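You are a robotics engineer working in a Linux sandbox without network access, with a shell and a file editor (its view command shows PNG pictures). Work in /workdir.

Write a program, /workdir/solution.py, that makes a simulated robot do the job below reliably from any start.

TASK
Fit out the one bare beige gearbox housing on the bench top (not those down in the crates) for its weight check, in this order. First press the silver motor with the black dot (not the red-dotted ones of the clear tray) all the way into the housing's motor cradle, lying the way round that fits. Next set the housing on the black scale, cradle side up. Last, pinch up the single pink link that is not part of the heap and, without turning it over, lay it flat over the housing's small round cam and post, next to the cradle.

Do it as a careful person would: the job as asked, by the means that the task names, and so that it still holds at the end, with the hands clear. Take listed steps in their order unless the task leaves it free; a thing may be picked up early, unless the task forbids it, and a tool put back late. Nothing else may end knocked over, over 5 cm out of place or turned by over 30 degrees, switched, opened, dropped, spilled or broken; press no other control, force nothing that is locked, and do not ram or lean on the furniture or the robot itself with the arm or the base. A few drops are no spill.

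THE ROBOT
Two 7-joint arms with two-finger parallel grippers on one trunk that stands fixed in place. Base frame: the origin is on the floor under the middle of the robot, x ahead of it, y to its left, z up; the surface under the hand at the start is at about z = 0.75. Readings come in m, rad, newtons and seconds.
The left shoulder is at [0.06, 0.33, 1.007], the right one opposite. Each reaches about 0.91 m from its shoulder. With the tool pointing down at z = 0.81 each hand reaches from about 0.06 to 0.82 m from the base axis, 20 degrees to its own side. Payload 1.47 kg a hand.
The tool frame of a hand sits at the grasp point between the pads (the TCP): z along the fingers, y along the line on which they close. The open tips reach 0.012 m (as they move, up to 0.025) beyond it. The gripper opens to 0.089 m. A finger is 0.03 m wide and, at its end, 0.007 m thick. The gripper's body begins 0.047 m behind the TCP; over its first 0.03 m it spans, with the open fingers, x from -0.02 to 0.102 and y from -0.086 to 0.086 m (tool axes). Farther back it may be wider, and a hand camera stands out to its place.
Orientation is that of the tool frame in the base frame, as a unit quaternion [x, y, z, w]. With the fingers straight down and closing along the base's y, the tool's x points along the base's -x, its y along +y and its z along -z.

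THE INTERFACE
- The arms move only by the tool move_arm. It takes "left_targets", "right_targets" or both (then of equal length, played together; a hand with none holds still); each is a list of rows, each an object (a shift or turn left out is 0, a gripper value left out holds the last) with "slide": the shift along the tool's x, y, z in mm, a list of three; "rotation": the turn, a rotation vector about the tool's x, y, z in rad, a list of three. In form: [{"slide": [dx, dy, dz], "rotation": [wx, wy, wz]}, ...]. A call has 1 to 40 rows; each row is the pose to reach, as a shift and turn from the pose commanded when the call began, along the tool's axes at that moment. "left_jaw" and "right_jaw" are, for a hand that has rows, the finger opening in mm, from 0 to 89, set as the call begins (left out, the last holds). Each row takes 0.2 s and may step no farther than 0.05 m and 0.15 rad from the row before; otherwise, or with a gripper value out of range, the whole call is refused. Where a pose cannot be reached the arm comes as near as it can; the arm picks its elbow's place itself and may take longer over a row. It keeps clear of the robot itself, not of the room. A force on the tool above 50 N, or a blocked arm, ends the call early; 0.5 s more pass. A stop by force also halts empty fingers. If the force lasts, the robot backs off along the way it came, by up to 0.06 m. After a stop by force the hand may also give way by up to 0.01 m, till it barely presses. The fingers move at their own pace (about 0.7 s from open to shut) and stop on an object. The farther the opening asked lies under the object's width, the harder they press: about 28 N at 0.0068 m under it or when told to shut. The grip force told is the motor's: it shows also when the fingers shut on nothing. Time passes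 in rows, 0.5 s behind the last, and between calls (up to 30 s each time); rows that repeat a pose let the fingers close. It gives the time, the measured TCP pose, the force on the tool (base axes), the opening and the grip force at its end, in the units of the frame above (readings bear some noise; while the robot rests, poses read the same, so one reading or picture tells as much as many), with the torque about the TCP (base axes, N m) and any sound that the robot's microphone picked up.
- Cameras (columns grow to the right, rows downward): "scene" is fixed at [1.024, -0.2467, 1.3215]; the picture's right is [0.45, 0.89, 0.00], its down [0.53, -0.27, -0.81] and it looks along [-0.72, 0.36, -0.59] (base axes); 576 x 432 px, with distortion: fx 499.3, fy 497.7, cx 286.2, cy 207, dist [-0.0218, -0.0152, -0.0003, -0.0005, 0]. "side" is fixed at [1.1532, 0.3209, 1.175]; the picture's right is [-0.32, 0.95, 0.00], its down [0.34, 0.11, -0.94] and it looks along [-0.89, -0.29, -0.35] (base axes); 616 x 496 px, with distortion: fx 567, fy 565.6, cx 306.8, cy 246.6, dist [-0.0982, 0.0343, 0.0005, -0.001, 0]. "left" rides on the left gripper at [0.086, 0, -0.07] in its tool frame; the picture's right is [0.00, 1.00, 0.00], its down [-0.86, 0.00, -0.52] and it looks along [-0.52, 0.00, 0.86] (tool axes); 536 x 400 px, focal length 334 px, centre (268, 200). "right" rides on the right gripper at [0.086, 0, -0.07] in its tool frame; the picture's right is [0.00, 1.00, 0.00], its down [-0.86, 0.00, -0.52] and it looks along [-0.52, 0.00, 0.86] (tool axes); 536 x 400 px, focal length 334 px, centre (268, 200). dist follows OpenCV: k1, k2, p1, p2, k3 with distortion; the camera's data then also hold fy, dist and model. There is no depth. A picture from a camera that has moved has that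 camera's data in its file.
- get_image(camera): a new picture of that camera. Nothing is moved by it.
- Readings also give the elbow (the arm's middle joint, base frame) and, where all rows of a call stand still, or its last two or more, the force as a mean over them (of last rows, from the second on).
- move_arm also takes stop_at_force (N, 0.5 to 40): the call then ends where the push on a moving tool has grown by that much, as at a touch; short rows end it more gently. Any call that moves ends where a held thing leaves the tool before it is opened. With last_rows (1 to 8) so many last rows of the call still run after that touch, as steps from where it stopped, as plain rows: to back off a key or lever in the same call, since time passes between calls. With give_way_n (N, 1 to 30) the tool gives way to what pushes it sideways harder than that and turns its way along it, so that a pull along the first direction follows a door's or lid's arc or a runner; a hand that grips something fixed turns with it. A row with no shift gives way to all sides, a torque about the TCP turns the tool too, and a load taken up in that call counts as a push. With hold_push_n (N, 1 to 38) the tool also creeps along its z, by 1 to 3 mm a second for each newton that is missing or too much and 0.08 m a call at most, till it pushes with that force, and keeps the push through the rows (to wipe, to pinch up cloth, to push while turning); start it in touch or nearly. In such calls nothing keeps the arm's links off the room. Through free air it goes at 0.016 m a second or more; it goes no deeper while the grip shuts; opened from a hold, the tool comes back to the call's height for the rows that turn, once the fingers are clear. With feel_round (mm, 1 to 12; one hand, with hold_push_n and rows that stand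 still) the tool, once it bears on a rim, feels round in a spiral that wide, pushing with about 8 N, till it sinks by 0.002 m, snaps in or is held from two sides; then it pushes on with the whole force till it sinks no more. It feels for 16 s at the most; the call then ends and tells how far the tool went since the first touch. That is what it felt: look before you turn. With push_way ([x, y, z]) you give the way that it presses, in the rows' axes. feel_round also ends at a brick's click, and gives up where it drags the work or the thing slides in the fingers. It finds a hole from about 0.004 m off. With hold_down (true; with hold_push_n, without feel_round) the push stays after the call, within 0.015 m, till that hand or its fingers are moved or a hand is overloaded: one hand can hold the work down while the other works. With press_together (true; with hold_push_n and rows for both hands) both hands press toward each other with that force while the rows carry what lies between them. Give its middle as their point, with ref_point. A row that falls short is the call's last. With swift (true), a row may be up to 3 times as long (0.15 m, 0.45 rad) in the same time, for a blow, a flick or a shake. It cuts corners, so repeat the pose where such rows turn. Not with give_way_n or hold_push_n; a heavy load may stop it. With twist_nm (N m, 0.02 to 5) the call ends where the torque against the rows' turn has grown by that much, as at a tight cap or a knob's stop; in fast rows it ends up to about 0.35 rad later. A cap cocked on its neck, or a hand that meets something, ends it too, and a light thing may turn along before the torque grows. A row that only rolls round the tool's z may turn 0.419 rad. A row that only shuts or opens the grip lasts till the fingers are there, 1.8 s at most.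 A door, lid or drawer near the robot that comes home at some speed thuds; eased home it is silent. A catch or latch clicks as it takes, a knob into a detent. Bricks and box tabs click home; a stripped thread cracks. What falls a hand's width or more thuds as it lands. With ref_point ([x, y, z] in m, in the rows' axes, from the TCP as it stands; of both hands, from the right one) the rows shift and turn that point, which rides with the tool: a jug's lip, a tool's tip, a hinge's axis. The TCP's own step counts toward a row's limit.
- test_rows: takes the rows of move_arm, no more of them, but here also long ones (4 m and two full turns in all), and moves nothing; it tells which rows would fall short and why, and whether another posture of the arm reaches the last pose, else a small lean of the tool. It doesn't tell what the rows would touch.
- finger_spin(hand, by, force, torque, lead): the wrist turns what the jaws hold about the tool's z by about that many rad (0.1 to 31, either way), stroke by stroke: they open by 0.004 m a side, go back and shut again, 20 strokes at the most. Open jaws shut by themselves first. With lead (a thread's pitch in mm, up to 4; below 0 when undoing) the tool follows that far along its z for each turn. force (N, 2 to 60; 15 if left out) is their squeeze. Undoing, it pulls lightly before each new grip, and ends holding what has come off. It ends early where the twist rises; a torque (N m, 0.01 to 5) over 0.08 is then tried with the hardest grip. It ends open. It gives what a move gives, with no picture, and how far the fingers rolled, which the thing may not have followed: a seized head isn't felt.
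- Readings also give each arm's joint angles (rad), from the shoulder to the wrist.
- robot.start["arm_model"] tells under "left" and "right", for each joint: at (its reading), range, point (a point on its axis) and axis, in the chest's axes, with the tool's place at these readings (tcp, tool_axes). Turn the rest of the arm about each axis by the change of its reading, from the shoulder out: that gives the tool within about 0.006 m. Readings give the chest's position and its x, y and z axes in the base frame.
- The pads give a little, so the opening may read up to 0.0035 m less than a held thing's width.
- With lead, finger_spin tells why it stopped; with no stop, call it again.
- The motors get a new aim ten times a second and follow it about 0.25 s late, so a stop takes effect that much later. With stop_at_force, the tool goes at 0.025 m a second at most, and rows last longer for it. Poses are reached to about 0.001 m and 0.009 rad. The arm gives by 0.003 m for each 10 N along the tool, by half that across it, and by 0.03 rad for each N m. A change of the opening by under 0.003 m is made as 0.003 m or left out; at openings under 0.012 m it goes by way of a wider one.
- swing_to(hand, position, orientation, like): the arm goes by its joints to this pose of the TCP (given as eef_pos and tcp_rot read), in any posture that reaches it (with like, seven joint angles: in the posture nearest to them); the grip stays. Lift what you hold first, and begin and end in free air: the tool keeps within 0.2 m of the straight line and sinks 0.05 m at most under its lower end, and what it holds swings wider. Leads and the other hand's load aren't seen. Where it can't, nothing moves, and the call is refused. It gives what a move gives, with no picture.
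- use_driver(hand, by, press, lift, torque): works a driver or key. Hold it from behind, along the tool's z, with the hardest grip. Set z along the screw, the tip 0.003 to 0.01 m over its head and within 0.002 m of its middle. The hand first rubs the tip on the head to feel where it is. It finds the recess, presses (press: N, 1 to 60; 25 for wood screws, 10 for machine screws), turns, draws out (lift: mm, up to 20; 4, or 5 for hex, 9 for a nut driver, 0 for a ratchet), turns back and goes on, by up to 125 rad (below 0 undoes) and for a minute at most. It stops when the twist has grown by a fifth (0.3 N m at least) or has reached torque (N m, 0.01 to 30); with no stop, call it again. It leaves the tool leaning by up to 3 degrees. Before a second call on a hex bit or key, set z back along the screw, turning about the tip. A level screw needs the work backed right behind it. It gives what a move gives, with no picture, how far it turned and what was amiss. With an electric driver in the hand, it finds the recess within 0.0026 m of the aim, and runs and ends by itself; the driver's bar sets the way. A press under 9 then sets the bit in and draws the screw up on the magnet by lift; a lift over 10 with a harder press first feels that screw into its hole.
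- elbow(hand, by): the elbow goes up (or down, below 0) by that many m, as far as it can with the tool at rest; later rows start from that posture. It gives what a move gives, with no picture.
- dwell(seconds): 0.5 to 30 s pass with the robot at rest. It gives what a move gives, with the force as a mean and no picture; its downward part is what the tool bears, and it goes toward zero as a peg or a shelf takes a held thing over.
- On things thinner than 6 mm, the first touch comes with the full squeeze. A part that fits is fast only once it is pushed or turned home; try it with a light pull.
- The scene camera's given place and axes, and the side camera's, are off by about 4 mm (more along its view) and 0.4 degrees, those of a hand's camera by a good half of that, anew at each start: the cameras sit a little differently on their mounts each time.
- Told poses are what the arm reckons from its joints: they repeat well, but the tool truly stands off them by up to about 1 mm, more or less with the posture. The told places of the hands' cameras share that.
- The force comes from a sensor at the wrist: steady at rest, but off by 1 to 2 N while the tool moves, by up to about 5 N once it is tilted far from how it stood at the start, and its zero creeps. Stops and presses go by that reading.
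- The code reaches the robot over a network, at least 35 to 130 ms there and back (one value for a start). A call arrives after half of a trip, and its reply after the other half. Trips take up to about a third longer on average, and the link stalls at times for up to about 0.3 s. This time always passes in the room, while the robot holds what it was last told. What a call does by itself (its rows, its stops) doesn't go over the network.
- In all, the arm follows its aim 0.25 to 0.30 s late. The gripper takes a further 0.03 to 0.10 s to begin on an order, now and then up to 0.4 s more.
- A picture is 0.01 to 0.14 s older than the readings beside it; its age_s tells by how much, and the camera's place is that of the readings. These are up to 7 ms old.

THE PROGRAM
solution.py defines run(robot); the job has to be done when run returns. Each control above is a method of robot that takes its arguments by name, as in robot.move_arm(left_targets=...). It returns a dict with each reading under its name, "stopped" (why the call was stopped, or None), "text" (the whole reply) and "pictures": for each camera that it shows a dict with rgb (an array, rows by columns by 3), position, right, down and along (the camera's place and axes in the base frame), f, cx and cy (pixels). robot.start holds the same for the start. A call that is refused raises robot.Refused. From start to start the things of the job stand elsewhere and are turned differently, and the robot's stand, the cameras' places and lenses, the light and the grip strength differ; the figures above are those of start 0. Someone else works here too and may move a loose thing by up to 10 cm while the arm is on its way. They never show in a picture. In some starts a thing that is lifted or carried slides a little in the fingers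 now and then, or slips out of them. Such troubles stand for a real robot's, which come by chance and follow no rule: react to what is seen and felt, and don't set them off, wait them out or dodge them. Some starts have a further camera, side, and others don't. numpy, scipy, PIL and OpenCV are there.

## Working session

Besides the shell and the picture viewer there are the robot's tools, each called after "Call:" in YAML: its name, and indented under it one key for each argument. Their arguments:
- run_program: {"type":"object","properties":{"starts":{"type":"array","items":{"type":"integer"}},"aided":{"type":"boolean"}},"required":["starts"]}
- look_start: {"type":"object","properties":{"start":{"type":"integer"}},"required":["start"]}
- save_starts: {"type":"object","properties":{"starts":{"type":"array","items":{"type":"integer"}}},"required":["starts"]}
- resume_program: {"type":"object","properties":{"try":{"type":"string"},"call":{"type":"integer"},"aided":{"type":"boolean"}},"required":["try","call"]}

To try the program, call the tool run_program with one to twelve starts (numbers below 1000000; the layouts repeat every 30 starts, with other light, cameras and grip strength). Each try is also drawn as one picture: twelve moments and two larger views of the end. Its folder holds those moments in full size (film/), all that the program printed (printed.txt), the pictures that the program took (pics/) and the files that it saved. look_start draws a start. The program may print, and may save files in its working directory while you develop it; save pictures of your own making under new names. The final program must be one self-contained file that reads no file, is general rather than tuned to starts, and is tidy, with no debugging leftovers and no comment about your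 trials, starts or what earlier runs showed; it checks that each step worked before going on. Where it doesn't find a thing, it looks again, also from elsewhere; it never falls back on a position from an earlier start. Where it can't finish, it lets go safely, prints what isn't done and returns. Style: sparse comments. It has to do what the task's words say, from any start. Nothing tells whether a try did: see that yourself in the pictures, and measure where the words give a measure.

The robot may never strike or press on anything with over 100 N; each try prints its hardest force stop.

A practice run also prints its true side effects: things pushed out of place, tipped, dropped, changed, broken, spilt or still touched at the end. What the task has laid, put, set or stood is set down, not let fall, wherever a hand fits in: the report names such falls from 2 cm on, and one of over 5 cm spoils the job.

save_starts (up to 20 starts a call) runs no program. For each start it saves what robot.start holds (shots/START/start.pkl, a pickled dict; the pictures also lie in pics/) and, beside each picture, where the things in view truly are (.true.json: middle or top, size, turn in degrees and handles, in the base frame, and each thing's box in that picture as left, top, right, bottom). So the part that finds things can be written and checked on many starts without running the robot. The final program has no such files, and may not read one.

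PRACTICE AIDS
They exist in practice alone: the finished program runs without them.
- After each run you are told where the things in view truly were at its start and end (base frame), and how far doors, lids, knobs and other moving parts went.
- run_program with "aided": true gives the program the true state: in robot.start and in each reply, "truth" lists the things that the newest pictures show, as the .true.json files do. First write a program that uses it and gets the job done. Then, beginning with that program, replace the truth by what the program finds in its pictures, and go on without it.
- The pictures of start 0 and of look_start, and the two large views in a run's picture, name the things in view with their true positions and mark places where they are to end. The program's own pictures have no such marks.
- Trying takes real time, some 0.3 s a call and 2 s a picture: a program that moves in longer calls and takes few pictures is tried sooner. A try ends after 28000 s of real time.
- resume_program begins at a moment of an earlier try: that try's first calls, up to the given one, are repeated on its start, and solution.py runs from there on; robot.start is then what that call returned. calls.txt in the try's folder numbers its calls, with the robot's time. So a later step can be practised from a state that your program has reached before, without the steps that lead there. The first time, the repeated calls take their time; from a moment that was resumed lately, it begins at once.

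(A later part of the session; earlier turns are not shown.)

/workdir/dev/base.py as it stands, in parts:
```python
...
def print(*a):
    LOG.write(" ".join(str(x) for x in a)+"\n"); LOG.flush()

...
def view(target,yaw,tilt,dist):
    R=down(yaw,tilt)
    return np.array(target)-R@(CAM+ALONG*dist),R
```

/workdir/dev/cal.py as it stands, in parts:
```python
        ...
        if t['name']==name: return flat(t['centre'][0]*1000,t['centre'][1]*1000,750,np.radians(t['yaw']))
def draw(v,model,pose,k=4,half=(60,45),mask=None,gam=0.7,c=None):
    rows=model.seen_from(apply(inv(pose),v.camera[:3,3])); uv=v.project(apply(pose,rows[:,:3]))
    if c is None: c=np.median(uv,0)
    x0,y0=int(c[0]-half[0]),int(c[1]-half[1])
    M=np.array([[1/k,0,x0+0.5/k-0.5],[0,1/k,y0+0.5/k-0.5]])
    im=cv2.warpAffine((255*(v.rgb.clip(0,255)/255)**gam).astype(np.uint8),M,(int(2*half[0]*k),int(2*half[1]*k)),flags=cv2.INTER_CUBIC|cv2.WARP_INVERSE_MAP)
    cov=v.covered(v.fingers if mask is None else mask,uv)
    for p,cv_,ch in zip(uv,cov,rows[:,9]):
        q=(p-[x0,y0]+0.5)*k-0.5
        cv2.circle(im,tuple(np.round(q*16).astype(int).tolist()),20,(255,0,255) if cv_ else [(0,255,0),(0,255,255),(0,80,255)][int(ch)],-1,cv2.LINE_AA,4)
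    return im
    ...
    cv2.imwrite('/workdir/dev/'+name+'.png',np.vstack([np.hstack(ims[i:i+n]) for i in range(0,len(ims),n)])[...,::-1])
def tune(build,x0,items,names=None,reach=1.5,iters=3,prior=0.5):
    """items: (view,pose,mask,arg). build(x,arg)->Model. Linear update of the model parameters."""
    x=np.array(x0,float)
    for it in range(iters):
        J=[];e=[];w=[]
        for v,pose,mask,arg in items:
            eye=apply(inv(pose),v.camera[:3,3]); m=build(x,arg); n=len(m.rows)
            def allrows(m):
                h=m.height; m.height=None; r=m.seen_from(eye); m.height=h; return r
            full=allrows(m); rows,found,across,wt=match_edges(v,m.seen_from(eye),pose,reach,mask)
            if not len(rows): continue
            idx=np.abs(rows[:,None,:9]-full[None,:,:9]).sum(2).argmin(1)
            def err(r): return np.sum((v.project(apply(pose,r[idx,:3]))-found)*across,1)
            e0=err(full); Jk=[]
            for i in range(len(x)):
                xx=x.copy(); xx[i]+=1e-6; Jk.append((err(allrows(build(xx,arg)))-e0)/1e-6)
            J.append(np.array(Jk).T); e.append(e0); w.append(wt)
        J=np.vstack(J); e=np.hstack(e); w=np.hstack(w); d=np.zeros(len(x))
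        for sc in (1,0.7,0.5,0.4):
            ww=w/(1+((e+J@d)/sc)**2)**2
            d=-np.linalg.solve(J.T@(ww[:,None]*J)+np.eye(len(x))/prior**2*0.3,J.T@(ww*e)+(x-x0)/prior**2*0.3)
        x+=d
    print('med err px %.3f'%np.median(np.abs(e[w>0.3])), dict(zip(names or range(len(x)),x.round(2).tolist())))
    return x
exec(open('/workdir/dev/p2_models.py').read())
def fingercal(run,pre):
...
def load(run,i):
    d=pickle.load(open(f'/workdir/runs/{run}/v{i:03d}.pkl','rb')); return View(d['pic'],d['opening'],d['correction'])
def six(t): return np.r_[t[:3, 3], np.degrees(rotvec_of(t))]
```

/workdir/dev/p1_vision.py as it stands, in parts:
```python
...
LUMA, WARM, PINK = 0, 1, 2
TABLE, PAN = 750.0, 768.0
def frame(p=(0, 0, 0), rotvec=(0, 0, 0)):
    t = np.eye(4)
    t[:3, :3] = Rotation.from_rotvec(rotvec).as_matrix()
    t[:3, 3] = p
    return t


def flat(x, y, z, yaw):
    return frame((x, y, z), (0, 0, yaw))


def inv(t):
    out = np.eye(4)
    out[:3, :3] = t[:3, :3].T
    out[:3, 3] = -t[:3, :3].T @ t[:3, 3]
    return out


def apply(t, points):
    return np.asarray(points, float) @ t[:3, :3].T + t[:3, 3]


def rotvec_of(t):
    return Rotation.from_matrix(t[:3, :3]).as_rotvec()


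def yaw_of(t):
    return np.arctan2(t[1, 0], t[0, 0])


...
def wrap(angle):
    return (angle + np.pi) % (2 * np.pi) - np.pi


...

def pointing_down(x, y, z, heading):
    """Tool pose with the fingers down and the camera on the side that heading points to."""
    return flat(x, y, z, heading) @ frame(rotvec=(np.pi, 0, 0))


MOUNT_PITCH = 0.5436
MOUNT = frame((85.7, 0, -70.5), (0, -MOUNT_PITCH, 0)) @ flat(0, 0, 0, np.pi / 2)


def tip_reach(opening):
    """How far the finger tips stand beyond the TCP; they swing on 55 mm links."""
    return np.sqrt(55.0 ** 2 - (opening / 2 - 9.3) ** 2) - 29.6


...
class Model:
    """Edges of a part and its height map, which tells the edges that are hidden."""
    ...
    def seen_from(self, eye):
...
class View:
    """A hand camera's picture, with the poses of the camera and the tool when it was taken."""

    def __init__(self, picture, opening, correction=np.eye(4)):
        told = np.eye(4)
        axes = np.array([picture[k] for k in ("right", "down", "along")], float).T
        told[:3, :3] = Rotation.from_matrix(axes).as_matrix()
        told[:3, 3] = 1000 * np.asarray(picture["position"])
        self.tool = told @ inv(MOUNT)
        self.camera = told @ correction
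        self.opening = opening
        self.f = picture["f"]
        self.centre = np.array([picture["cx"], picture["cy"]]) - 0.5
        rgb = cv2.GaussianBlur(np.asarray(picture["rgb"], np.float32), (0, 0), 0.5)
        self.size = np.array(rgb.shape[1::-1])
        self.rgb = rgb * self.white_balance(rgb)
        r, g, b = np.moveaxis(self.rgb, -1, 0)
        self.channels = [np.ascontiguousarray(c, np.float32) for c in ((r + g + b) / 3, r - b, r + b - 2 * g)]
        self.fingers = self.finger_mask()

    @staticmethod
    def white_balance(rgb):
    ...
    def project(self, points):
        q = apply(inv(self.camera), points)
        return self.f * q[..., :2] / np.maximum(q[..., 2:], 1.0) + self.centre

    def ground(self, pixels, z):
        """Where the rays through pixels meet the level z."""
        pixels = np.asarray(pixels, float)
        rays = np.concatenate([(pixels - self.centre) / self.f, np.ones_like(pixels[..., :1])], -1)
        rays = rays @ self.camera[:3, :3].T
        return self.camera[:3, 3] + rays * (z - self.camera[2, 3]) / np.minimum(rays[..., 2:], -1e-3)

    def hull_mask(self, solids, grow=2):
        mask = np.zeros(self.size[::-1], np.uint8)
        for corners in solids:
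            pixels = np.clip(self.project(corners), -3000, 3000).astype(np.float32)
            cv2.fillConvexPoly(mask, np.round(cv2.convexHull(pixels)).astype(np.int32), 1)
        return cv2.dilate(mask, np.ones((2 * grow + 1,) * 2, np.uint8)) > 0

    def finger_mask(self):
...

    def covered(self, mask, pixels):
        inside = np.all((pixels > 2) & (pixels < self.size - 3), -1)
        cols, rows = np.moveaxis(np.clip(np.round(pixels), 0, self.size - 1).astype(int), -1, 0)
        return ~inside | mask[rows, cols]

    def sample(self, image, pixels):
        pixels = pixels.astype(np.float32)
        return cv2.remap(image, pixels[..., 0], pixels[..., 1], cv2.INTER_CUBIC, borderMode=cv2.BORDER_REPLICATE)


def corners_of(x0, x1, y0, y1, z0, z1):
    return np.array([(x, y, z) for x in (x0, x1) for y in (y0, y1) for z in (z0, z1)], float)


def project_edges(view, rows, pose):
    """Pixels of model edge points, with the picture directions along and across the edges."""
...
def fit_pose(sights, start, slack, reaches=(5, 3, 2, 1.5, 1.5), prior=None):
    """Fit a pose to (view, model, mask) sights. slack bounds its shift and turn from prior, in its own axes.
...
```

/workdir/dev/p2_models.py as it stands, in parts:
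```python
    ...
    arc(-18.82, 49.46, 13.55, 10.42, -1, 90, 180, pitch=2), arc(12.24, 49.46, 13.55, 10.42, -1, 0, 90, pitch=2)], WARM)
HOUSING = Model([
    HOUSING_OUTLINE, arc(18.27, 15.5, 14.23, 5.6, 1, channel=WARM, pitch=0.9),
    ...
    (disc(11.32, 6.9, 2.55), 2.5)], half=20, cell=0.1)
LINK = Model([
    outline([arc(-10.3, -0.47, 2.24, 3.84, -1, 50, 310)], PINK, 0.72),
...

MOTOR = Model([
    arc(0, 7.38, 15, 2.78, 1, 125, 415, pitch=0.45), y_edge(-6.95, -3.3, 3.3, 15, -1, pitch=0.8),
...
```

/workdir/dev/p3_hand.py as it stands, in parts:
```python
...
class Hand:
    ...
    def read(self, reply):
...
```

```bash
cd /workdir/dev; python - <<'E'
s=open('p2_models.py').read()
s=s.replace("HOUSING = Model([","HOUSING_MODEL = Model([").replace("LINK = Model([","LINK_MODEL = Model([").replace("MOTOR = Model([","MOTOR_MODEL = Model([")
open('q2_models.py','w').write(s)
s=open('p1_vision.py').read()
s=s.replace('''    return flat(x, y, z, heading) @ frame(rotvec=(np.pi, 0, 0))
''','''    return flat(x, y, z, heading) @ DOWN


def overhead(x, y, height):
    """Tool pose at which the hand's camera looks straight down from that height over the table."""
    return flat(x, y, TABLE + height, -np.pi / 2) @ DOWN @ inv(MOUNT)
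''')
s=s.replace('''MOUNT_PITCH = 0.5436
MOUNT = frame((85.7, 0, -70.5), (0, -MOUNT_PITCH, 0)) @ flat(0, 0, 0, np.pi / 2)


''','')
s=s.replace('''def pointing_down''','''def raised(pose, z):
    return frame((0, 0, z)) @ pose


def levelled(pose, z=None):
    return flat(*pose[:2, 3], pose[2, 3] if z is None else z, yaw_of(pose))


def spacing(a, b):
    return np.linalg.norm(a[:2, 3] - b[:2, 3])


DOWN = frame(rotvec=(np.pi, 0, 0))
MOUNT = frame((85.7, 0, -70.5), (0, -0.5436, 0)) @ flat(0, 0, 0, np.pi / 2)


def pointing_down''')
open('q1_vision.py','w').write(s)
E
cat > q3_find.py <<'E'


# ---------------------------------------------------------------- finding things

def morph(mask, operation, size):
    kernel = cv2.getStructuringElement(cv2.MORPH_ELLIPSE, (size | 1, size | 1))
    return cv2.morphologyEx(mask.astype(np.uint8), operation, kernel)


def tints(view):
    r, g, b = np.moveaxis(cv2.GaussianBlur(view.rgb, (0, 0), 0.6), -1, 0)
    return (r - b) / (r + 10), (r - g) / (r + 10)


def beige(view):
    warm, red = tints(view)
    return morph(morph((warm > 0.22) & (warm < 0.72) & (red < 0.62 * warm), cv2.MORPH_OPEN, 3), cv2.MORPH_CLOSE, 7) > 0


def pink(view):
    warm, red = tints(view)
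    return morph((red > 0.2) & (red > 0.8 * warm) & (warm < 0.66), cv2.MORPH_CLOSE, 3) > 0


def dark(view):
    luma = view.channels[LUMA]
    return morph(luma < 0.55 * np.percentile(luma, 80), cv2.MORPH_OPEN, 5) > 0


def blobs(view, mask, z, lengths, widths):
    """Middle, direction of the long side and hull in pixels of each patch of that size at level z."""
    contours, _ = cv2.findContours((mask & ~view.fingers).astype(np.uint8), cv2.RETR_EXTERNAL, cv2.CHAIN_APPROX_SIMPLE)
    for contour in contours:
        hull = cv2.convexHull(contour)[:, 0]
        middle, sides, angle = cv2.minAreaRect(view.ground(hull, z)[:, :2].astype(np.float32))
        if lengths[0] < max(sides) < lengths[1] and widths[0] < min(sides) < widths[1]:
            yield np.array(middle), np.radians(angle + 90 * (sides[1] > sides[0])), hull


def best_start(view, model, starts, span):
    """Slide the model over the picture from each start by up to span; gives the best matches first."""
    slopes = view.slopes()
    scored = []
    for pose in starts:
        reach = span * view.f / np.linalg.norm(view.camera[:3, 3] - pose[:3, 3])
        shifts = np.stack(np.meshgrid(*[np.linspace(-reach, reach, 15)] * 2), -1).reshape(-1, 1, 2)
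        rows = model.seen_from(apply(inv(pose), view.camera[:3, 3]))
        pixels, _, across = project_edges(view, rows, pose)
        u, v = np.moveaxis(np.clip(np.round(pixels + shifts), 0, view.size - 1).astype(int), -1, 0)
        rise = np.sum(slopes[rows[:, 9].astype(int), :, v, u] * across, -1)
        score = np.where(rows[:, 10] > 0, rise, np.abs(rise)).clip(-0.03, 0.06).mean(1)
        moved = pose.copy()
        moved[:3, 3] = view.ground(view.project(pose[:3, 3]) + shifts[score.argmax(), 0], pose[2, 3])
        scored.append((score.max(), moved))
    return [pose for _, pose in sorted(scored, key=lambda entry: -entry[0])]


def find_scale(view):
    """Pose of the middle of the scale's pan, with x towards the display."""
    for middle, angle, hull in blobs(view, dark(view), PAN, (205, 245), (158, 195)):
        inside = cv2.fillConvexPoly(np.zeros(view.size[::-1], np.uint8), hull, 1) > 0
        green = morph(inside & (view.channels[PINK] < -0.1 * view.channels[LUMA] - 6), cv2.MORPH_OPEN, 5)
        if green.sum() > 80:
            display = view.ground(np.argwhere(green).mean(0)[::-1], PAN)[:2] - middle
            along = display @ (np.cos(angle), np.sin(angle))
            if abs(along) > 50:
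                return flat(*middle, PAN, angle + np.pi * (along < 0)) @ frame((-18, 0, 0))
    return None


ALL_ROUND = np.radians(np.arange(0, 360, 15))
LYING = (5, 5, 1.5, 0.002, 0.002, 0.3)
ASKEW = (8, 8, 8, 0.2, 0.2, 0.3)
WIDE = (10, 6, 4, 2.5, 1.5, 1.5)


class Part:
    """A kind of loose part: how it is recognised and how it is held."""
    seat = None

    def solids(self, pose):
        return [apply(pose, corners_of(*block)) for block in self.blocks]

    def fit(self, view, start, slack=LYING, reaches=WIDE, others=()):
        """Pose near start and whether the picture bears it out; others are solids in the way."""
        mask = view.fingers | view.hull_mask(others)
        pose, share = fit_pose([(view, self.model, mask)], start, slack, reaches)
        shown = 1 - view.covered(mask, view.project(apply(pose, self.model.rows[:, :3]))).mean()
        return pose, share if shown > self.least_shown else 0.0

    def spot(self, view, surface):
        """The part's pose wherever it lies in the picture, or None. surface(x, y) is the level there."""
        found = [self.fit(view, start, reaches=(4, 3, 2, 1.5, 1.5)) for starts in self.starts(view, surface)
                 for start in best_start(view, self.model, starts, self.span)[:3]]
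        log("spot", self.name, len(found), sorted(round(float(s), 2) for p, s in found)[-4:])
        found = [(pose, share) for pose, share in found if share > self.sure and self.genuine(view, pose)]
        return max(found, key=lambda entry: entry[1])[0] if found else None

    def genuine(self, view, pose):
        return True


class Housing(Part):
    name, model = "housing", HOUSING_MODEL
    blocks = [(-29.3, 28.3, -60.7, 60, 0, 19.6)]
    span, least_shown, fair, sure = 7.0, 0.3, 0.5, 0.62
    width, gape, radius, clearance = 52.0, 68.0, 72.0, 10.0
    grip = flat(-3.3, -7, 3 + tip_reach(52), np.pi / 2) @ DOWN

    def starts(self, view, surface):
        for middle, angle, _ in blobs(view, beige(view), TABLE + 15, (100, 160), (42, 90)):
            yield [flat(*middle, surface(*middle), angle + side + off)
                   for side in (-np.pi / 2, np.pi / 2) for off in (-0.08, -0.04, 0, 0.04, 0.08)]


class Motor(Part):
    name, model = "motor", MOTOR_MODEL
    blocks = [(-10, 10, -9.2, 15.5, 0, 15), (-4, 4, -18.5, 18.5, 3.5, 11.5)]
    span, least_shown, fair, sure = 3.0, 0.6, 0.6, 0.7
    width, gape, radius, clearance = 36.4, 48.0, 36.0, 5.0
    grip = flat(0, 0, 5.5 + tip_reach(37), 0) @ DOWN
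    dot = (0, 7.38, 15)
    seat, key = flat(-16.3, 35.82, 1.9, 0), (0, 3, 0)
    rim, window, doubt = 9.4, (1.0, 0.17), (0.2, 0.12)

    def starts(self, view, surface):
        pixel = view.f / (view.camera[2, 3] - TABLE - 15)
        shade = np.log(view.channels[LUMA] + 10)
        pit = cv2.GaussianBlur(shade, (0, 0), 4.5 * pixel) - cv2.GaussianBlur(shade, (0, 0), 1.6 * pixel)
        peaks = (pit >= cv2.dilate(pit, np.ones((int(5 * pixel) | 1,) * 2))) & (pit > 0.12)
        peaks &= (np.abs(tints(view)[0]) < 0.3) & (morph(view.fingers, cv2.MORPH_DILATE, 11) == 0)
        for pixel in np.argwhere(peaks)[np.argsort(-pit[peaks])][:30, ::-1]:
            level = surface(*view.ground(pixel, TABLE + 15)[:2])
            yield [flat(*view.ground(pixel, level + 15), yaw) @ frame(np.negative(self.dot)) for yaw in ALL_ROUND]

    def genuine(self, view, pose):
        """Its dot is black."""
        r, g, b = view.sample(view.rgb, view.project(apply(pose, self.dot))[None, None])[0, 0]
        return r - g < 0.2 * r + 6


class Link(Part):
    name, model = "link", LINK_MODEL
    blocks = [(-14.2, 0, -4.4, 3.4, 0, 2.7), (-3, 14, -8.7, 9.6, 0, 2.7)]
    span, least_shown, fair, sure = 4.0, 0.6, 0.55, 0.7
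    width, gape, radius, clearance = 29.2, 36.0, 32.0, 5.0
    grip = flat(1.79, -0.75, tip_reach(35), 0.329 + np.pi / 2) @ DOWN
    seat, key = flat(13.2, 15.98, 14.5, 0), (-10.3, -0.47, 0)
    rim, window, doubt = 3.55, (0.28, 0.28), (0.2, 0.28)

    def starts(self, view, surface):
        for middle, _, hull in blobs(view, pink(view), TABLE + 2, (20, 38), (9, 25)):
            level = surface(*middle)
            middle = view.ground(view.project(np.r_[middle, TABLE + 2]), level + 2)
            yield [flat(*middle[:2], level, yaw) for yaw in ALL_ROUND]

    def genuine(self, view, pose):
        """It lies apart from the heap."""
        points = view.ground(np.argwhere(pink(view))[:, ::-1], pose[2, 3])
        away = np.linalg.norm(points - pose[:3, 3], axis=1)
        return np.sum((away > 19) & (away < 40)) < 1.5 * np.sum(away < 19)


HOUSING, MOTOR, LINK = Housing(), Motor(), Link()
E
python - <<'E'
s=open('/workdir/dev/q1_vision.py').read()
s=s.replace('''    def covered(self''','''    def slopes(self):
        """Gradients of the channels relative to the brightness, by channel, direction, row and column."""
        if self._slopes is None:
            level = cv2.GaussianBlur(self.channels[LUMA], (0, 0), 3) + 25
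            self._slopes = np.array([np.gradient(cv2.GaussianBlur(c, (0, 0), 1.0))[::-1] for c in self.channels])
            self._slopes *= ~self.fingers / level
        return self._slopes

    def covered(self''').replace("        self.fingers = self.finger_mask()\n","        self.fingers = self.finger_mask()\n        self._slopes = None\n")
open('/workdir/dev/q1_vision.py','w').write(s)
E
cat > lib.py <<'E'
import pickle,json,time,sys
def log(*a): pass
for f in ('q1_vision','q2_models','q3_find'): exec(open(f'/workdir/dev/{f}.py').read())
np.set_printoptions(precision=2,suppress=True,linewidth=160)
def six(t): return np.r_[t[:3, 3], np.degrees(rotvec_of(t))]
def load(run,i):
    d=pickle.load(open(f'/workdir/runs/{run}/v{i:03d}.pkl','rb')); return View(d['pic'],d['opening'],d['correction'])
s=open('/workdir/dev/cal.py').read(); exec(s[s.index('def draw'):s.index('def tune')])
E
cat > t8.py <<'E'
from lib import *
tot={}
for s in range(int(sys.argv[1]),int(sys.argv[2])):
    d=pickle.load(open(f'/workdir/shots/{s}/start.pkl','rb'))
    T={}
    for c in ('scene','left','right'): T.update({t['name']:t for t in json.load(open(f'/workdir/shots/{s}/pics/000_{c}.true.json'))['things']})
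    for side in ('left','right'):
        v=View(d['pictures'][side],88.8)
        for n,part in (('bare housing',HOUSING),('crank link',LINK),('black-dotted motor',MOTOR),('parts scale pan',None)):
            t0=time.time(); p=part.spot(v,lambda x,y:750) if part else find_scale(v); dt=time.time()-t0
            t=T.get(n)
            if t is None: print(s,side,n,'no truth',p is not None); continue
            c=1000*np.array(t.get('centre') or t['top']); vis=not v.covered(v.fingers,v.project(c)[None])[0]
            if p is None: r='miss' if vis else 'none'
            else: r='ok' if np.hypot(*(p[:2,3]-c[:2]))<10 and (part is None or abs(wrap(yaw_of(p)-np.radians(t['yaw'])))<.1) else 'WRONG'
            tot.setdefault((n,r),[]).append(f'{s}{side[0]}'); tot.setdefault((n,'time'),[]).append(dt)
            if r=='WRONG': print(s,side,n,six(p),c,t['yaw'])
for k,x in sorted(tot.items()): print(k,len(x),max(x) if k[1]=='time' else (' '.join(x) if k[1]=='miss' else ''))
E
time python t8.py 0 30
```

```text
3 right parts scale pan [619.93 -59.97 768.     0.     0.    -0.03] [627. -70. 768.] 90.0
4 right parts scale pan [ 619.19 -159.81  768.      0.      0.     -0.55] [ 627. -170.  768.] 90.0
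5 right parts scale pan [ 622.85 -109.52  768.      0.      0.     -0.05] [ 627. -120.  768.] 90.0
9 right parts scale pan [ 572.98 -108.83  768.      0.      0.      0.27] [ 577. -120.  768.] 90.0
11 left black-dotted motor no truth False
11 right black-dotted motor no truth False
12 right parts scale pan [ 622.28 -110.96  768.      0.      0.      1.23] [ 627. -120.  768.] 90.0
14 right parts scale pan [577.31 -58.74 768.     0.     0.     0.21] [577. -70. 768.] 90.0
17 right parts scale pan [ 573.03 -107.86  768.      0.      0.      0.35] [ 577. -120.  768.] 90.0
22 right parts scale pan [ 577.65 -158.22  768.      0.      0.      0.91] [ 577. -170.  768.] 90.0
23 right parts scale pan [ 574.84 -159.24  768.      0.      0.      0.59] [ 577. -170.  768.] 90.0
25 right parts scale pan [570.45 -61.75 768.     0.     0.     0.2 ] [577. -70. 768.] 90.0
26 left black-dotted motor no truth False
26 right black-dotted motor no truth False
26 right parts scale pan [ 605.24 -113.    768.      0.      0.      0.22] [ 577. -120.  768.] 90.0
27 right parts scale pan [621.27 -61.64 768.     0.     0.     0.01] [627. -70. 768.] 90.0
28 right parts scale pan [626.26 -57.8  768.     0.     0.     0.07] [627. -70. 768.] 90.0
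('bare housing', 'miss') 2 13l 20l
('bare housing', 'none') 44 
('bare housing', 'ok') 14 
('bare housing', 'time') 60 0.22474145889282227
('black-dotted motor', 'miss') 36 0l 1l 1r 2r 3l 3r 4l 4r 5l 5r 6l 8r 12l 12r 13l 13r 15r 16l 17l 17r 18l 18r 19l 19r 20l 21r 22l 22r 23r 24r 25l 25r 27l 27r 29l 29r
('black-dotted motor', 'none') 10 
('black-dotted motor', 'ok') 10 
('black-dotted motor', 'time') 56 1.6797432899475098
('crank link', 'miss') 1 12l
('crank link', 'none') 32 
('crank link', 'ok') 27 
('crank link', 'time') 60 0.2739419937133789
('parts scale pan', 'WRONG') 13 
('parts scale pan', 'miss') 9 1r 2r 5l 7r 11r 12l 16r 18r 29l
('parts scale pan', 'none') 27 
('parts scale pan', 'ok') 11 
('parts scale pan', 'time') 60 0.00324249267578125
real	1m46.535s
user	1m46.480s
sys	0m0.183s
```

```bash
cd /workdir/dev; cat > t9.py <<'E'
from lib import *
res={}
views=[]
for s in range(0,30):
    d=pickle.load(open(f'/workdir/shots/{s}/start.pkl','rb'))
    for side in ('left','right'):
        T={t['name']:t for t in json.load(open(f'/workdir/shots/{s}/pics/000_{side}.true.json'))['things']}
        if 'black-dotted motor' not in T: continue
        v=View(d['pictures'][side],88.8); c=1000*np.array(T['black-dotted motor']['centre']); c[2]=750
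        if v.covered(v.fingers,v.project(c)[None])[0]: continue
        M,q=MOTOR.fit(v,flat(*c,np.pi/2),reaches=(4,3,2,1.5))
        dot=apply(M,MOTOR.dot)
        ds=[np.linalg.norm(apply(st[0],MOTOR.dot)-dot) for st in MOTOR.starts(v,lambda x,y:750)]
        r,g,b=v.sample(v.rgb, v.project(dot)[None, None])[0, 0]
        print(f'{s}{side[0]} q{q:.2f} #{np.argmin(ds)} d{min(ds):.1f} {int(r)},{int(g)},{int(b)}',end=' | ')
E
python t9.py
```

```text
0l q0.79 #11 d13.7 44,43,42 | 0r q0.96 #25 d0.3 45,43,44 | 1l q0.82 #15 d196.7 54,53,52 | 1r q0.41 #25 d297.6 31,31,31 | 2l q1.00 #25 d0.6 55,51,51 | 2r q0.71 #29 d294.1 26,26,26 | 3l q0.99 #12 d14.1 68,70,70 | 3r q0.75 #28 d11.6 73,76,76 | 4l q0.82 #8 d14.1 59,64,66 | 4r q0.19 #1 d9.1 134,116,96 | 5l q0.80 #27 d10.8 50,55,55 | 5r q0.85 #23 d289.9 38,39,39 | 6l q0.84 #14 d288.5 94,92,90 | 6r q0.83 #28 d0.4 54,51,51 | 8r q0.81 #13 d297.8 35,35,34 | 9r q0.91 #28 d0.2 47,45,47 | 10r q0.93 #28 d1.0 48,47,46 | 12l q0.96 #13 d13.6 47,47,47 | 12r q0.81 #12 d107.9 30,32,33 | 13l q1.00 #29 d128.9 96,95,94 | 13r q0.79 #24 d307.4 37,38,39 | 14l q1.00 #29 d0.2 61,60,59 | 14r q0.76 #28 d0.3 29,30,31 | 15r q0.28 #25 d122.8 123,102,83 | 16l q0.97 #2 d299.1 74,74,72 | 16r q0.00 #27 d308.1 103,110,114 | 17l q0.95 #27 d295.9 66,65,63 | 17r q0.97 #29 d312.0 46,47,46 | 18l q0.62 #15 d13.3 61,63,64 | 18r q0.88 #24 d293.9 33,33,33 | 19l q0.65 #16 d13.3 88,88,88 | 19r q0.34 #26 d292.6 92,96,95 | 20l q0.98 #21 d13.0 60,59,56 | 21l q1.00 #23 d0.5 74,71,71 | 21r q0.56 #17 d15.2 32,35,37 | 22l q0.98 #14 d301.5 66,67,66 | 22r q0.74 #9 d296.4 37,37,36 | 23r q1.00 #1 d11.7 57,56,56 | 24l q1.00 #19 d0.4 63,62,59 | 24r q0.80 #28 d297.3 29,28,28 | 25l q1.00 #0 d133.9 69,67,64 | 25r q0.90 #26 d291.5 27,29,27 | 27l q0.66 #3 d13.8 53,54,54 | 27r q0.70 #25 d293.2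 44,44,44 | 28r q0.85 #29 d0.7 45,42,42 | 29l q0.99 #8 d306.1 91,89,87 | 29r q0.92 #29 d312.9 26,26,27 | 
```

```bash
cd /workdir/dev; python - <<'E'
s=open('q3_find.py').read()
a=s.index("def beige"); b=s.index("def pink")
s=s[:a]+s[b:]
a=s.index("def best_start"); b=s.index("def find_scale")
s=s[:a]+'''def sweep(view, model, z, cell, turns, count):
    """Rough (x, y, yaw) at which the model's edges, taken as lying at level z, best match the picture."""
    seen = view.ground(view.size * np.array([(0, 0), (0, 1), (1, 0), (1, 1)]), z)[:, :2]
    low, high = np.maximum(seen.min(0), ZONE[0]), np.minimum(seen.max(0), ZONE[1])
    if np.any(high - low < 40):
        return []
    grid = np.stack(np.meshgrid(*[np.arange(a, b, cell) for a, b in zip(low, high)], z), -1)[:, :, 0]
    pixels = view.project(grid)
    hidden = morph(view.covered(view.fingers, pixels), cv2.MORPH_DILATE, 3) > 0
    blur = 0.5 * cell * view.f / (view.camera[2, 3] - z)
    level = view.sample(cv2.GaussianBlur(view.channels[LUMA], (0, 0), 4 * blur), pixels) + 25
    rows = model.rows[model.rows[:, 10] > 0]
    slopes = {}
    for channel in np.unique(rows[:, 9]).astype(int):
        image = view.sample(cv2.GaussianBlur(view.channels[channel], (0, 0), blur), pixels)
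        slope = np.array(np.gradient(image))[::-1] / level
        slopes[channel] = slope * ~hidden / np.maximum(np.hypot(*slope), 0.08)
    half = int(np.hypot(*rows[:, :2].T).max() / cell) + 2
    yaws = np.arange(turns) * 2 * np.pi / turns
    scores = np.zeros((turns, *hidden.shape), np.float32)
    for score, yaw in zip(scores, yaws):
        turn = flat(0, 0, 0, yaw)
        cols, lines, _ = (np.round(apply(turn, rows[:, :3]) / cell).astype(int) + half).T
        normals = apply(turn, rows[:, 6:9])
        for channel, slope in slopes.items():
            for axis in (0, 1):
                kernel = np.zeros((2 * half + 1,) * 2, np.float32)
                np.add.at(kernel, (lines, cols), normals[:, axis] * (rows[:, 9] == channel))
                score += cv2.filter2D(slope[axis], -1, kernel, borderType=cv2.BORDER_CONSTANT)
    best = scores.max(0)
    peaks = np.argwhere(best >= cv2.dilate(best, np.ones((5, 5), np.uint8)))
    peaks = peaks[np.argsort(-best[tuple(peaks.T)])[:count]]
    return [(*grid[i, j, :2], yaws[scores[:, i, j].argmax()]) for i, j in peaks]


'''+s[b:]
s=s.replace("ALL_ROUND = np.radians(np.arange(0, 360, 15))\n","")
s=s.replace("def morph(","ZONE = np.array([(215.0, -430.0), (700.0, 560.0)])\n\n\ndef morph(")
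a=s.index("    def spot("); b=s.index("    def genuine(self, view, pose):\n        return True")
s=s[:a]+'''    def spot(self, view, levels):
        """The part's pose wherever it lies in the picture, on one of the levels, or None."""
        found = [self.fit(view, flat(x, y, z, yaw), reaches=(5, 3, 2, 1.5, 1.5)) for z in levels
                 for x, y, yaw in sweep(view, self.model, z + self.top, self.cell, self.turns, self.tries)]
        log("spot", self.name, np.array([s for p, s in found]))
        found = [(pose, share) for pose, share in found if share > self.sure and self.genuine(view, pose)]
        return max(found, key=lambda entry: entry[1])[0] if found else None

'''+s[b:]
import re
s=re.sub(r"\n    def starts\(self, view, surface\):\n(?:        .*\n)+","",s)
s=s.replace("    span, least_shown, fair, sure = 7.0, 0.3","    top, cell, turns, tries = 15.0, 2.0, 120, 5\n    least_shown, fair, sure = 0.3")
s=s.replace("    span, least_shown, fair, sure = 3.0, 0.6","    top, cell, turns, tries = 15.0, 0.9, 30, 20\n    least_shown, fair, sure = 0.6")
s=s.replace("    span, least_shown, fair, sure = 4.0, 0.6","    top, cell, turns, tries = 1.5, 0.9, 36, 6\n    least_shown, fair, sure = 0.6")
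open('q3_find.py','w').write(s)
s=open('q1_vision.py').read()
a=s.index("    def slopes"); b=s.index("    def covered")
s=s[:a]+s[b:]; s=s.replace("        self._slopes = None\n","")
open('q1_vision.py','w').write(s)
E
sed -i 's/lambda x,y:750/[750]/; s/,(.parts scale pan.,None))/)/' t8.py; time python t8.py 0 30
```

```text
11 left black-dotted motor no truth False
11 right black-dotted motor no truth False
26 left black-dotted motor no truth True
26 right black-dotted motor no truth False
('bare housing', 'miss') 1 20l
('bare housing', 'none') 43 
('bare housing', 'ok') 16 
('bare housing', 'time') 60 1.7104134559631348
('black-dotted motor', 'miss') 5 18l 19l 21r 27l 27r
('black-dotted motor', 'none') 10 
('black-dotted motor', 'ok') 41 
('black-dotted motor', 'time') 56 2.166973352432251
('crank link', 'none') 32 
('crank link', 'ok') 28 
('crank link', 'time') 60 2.511636734008789
real	4m25.582s
user	4m24.459s
sys	0m1.924s
```

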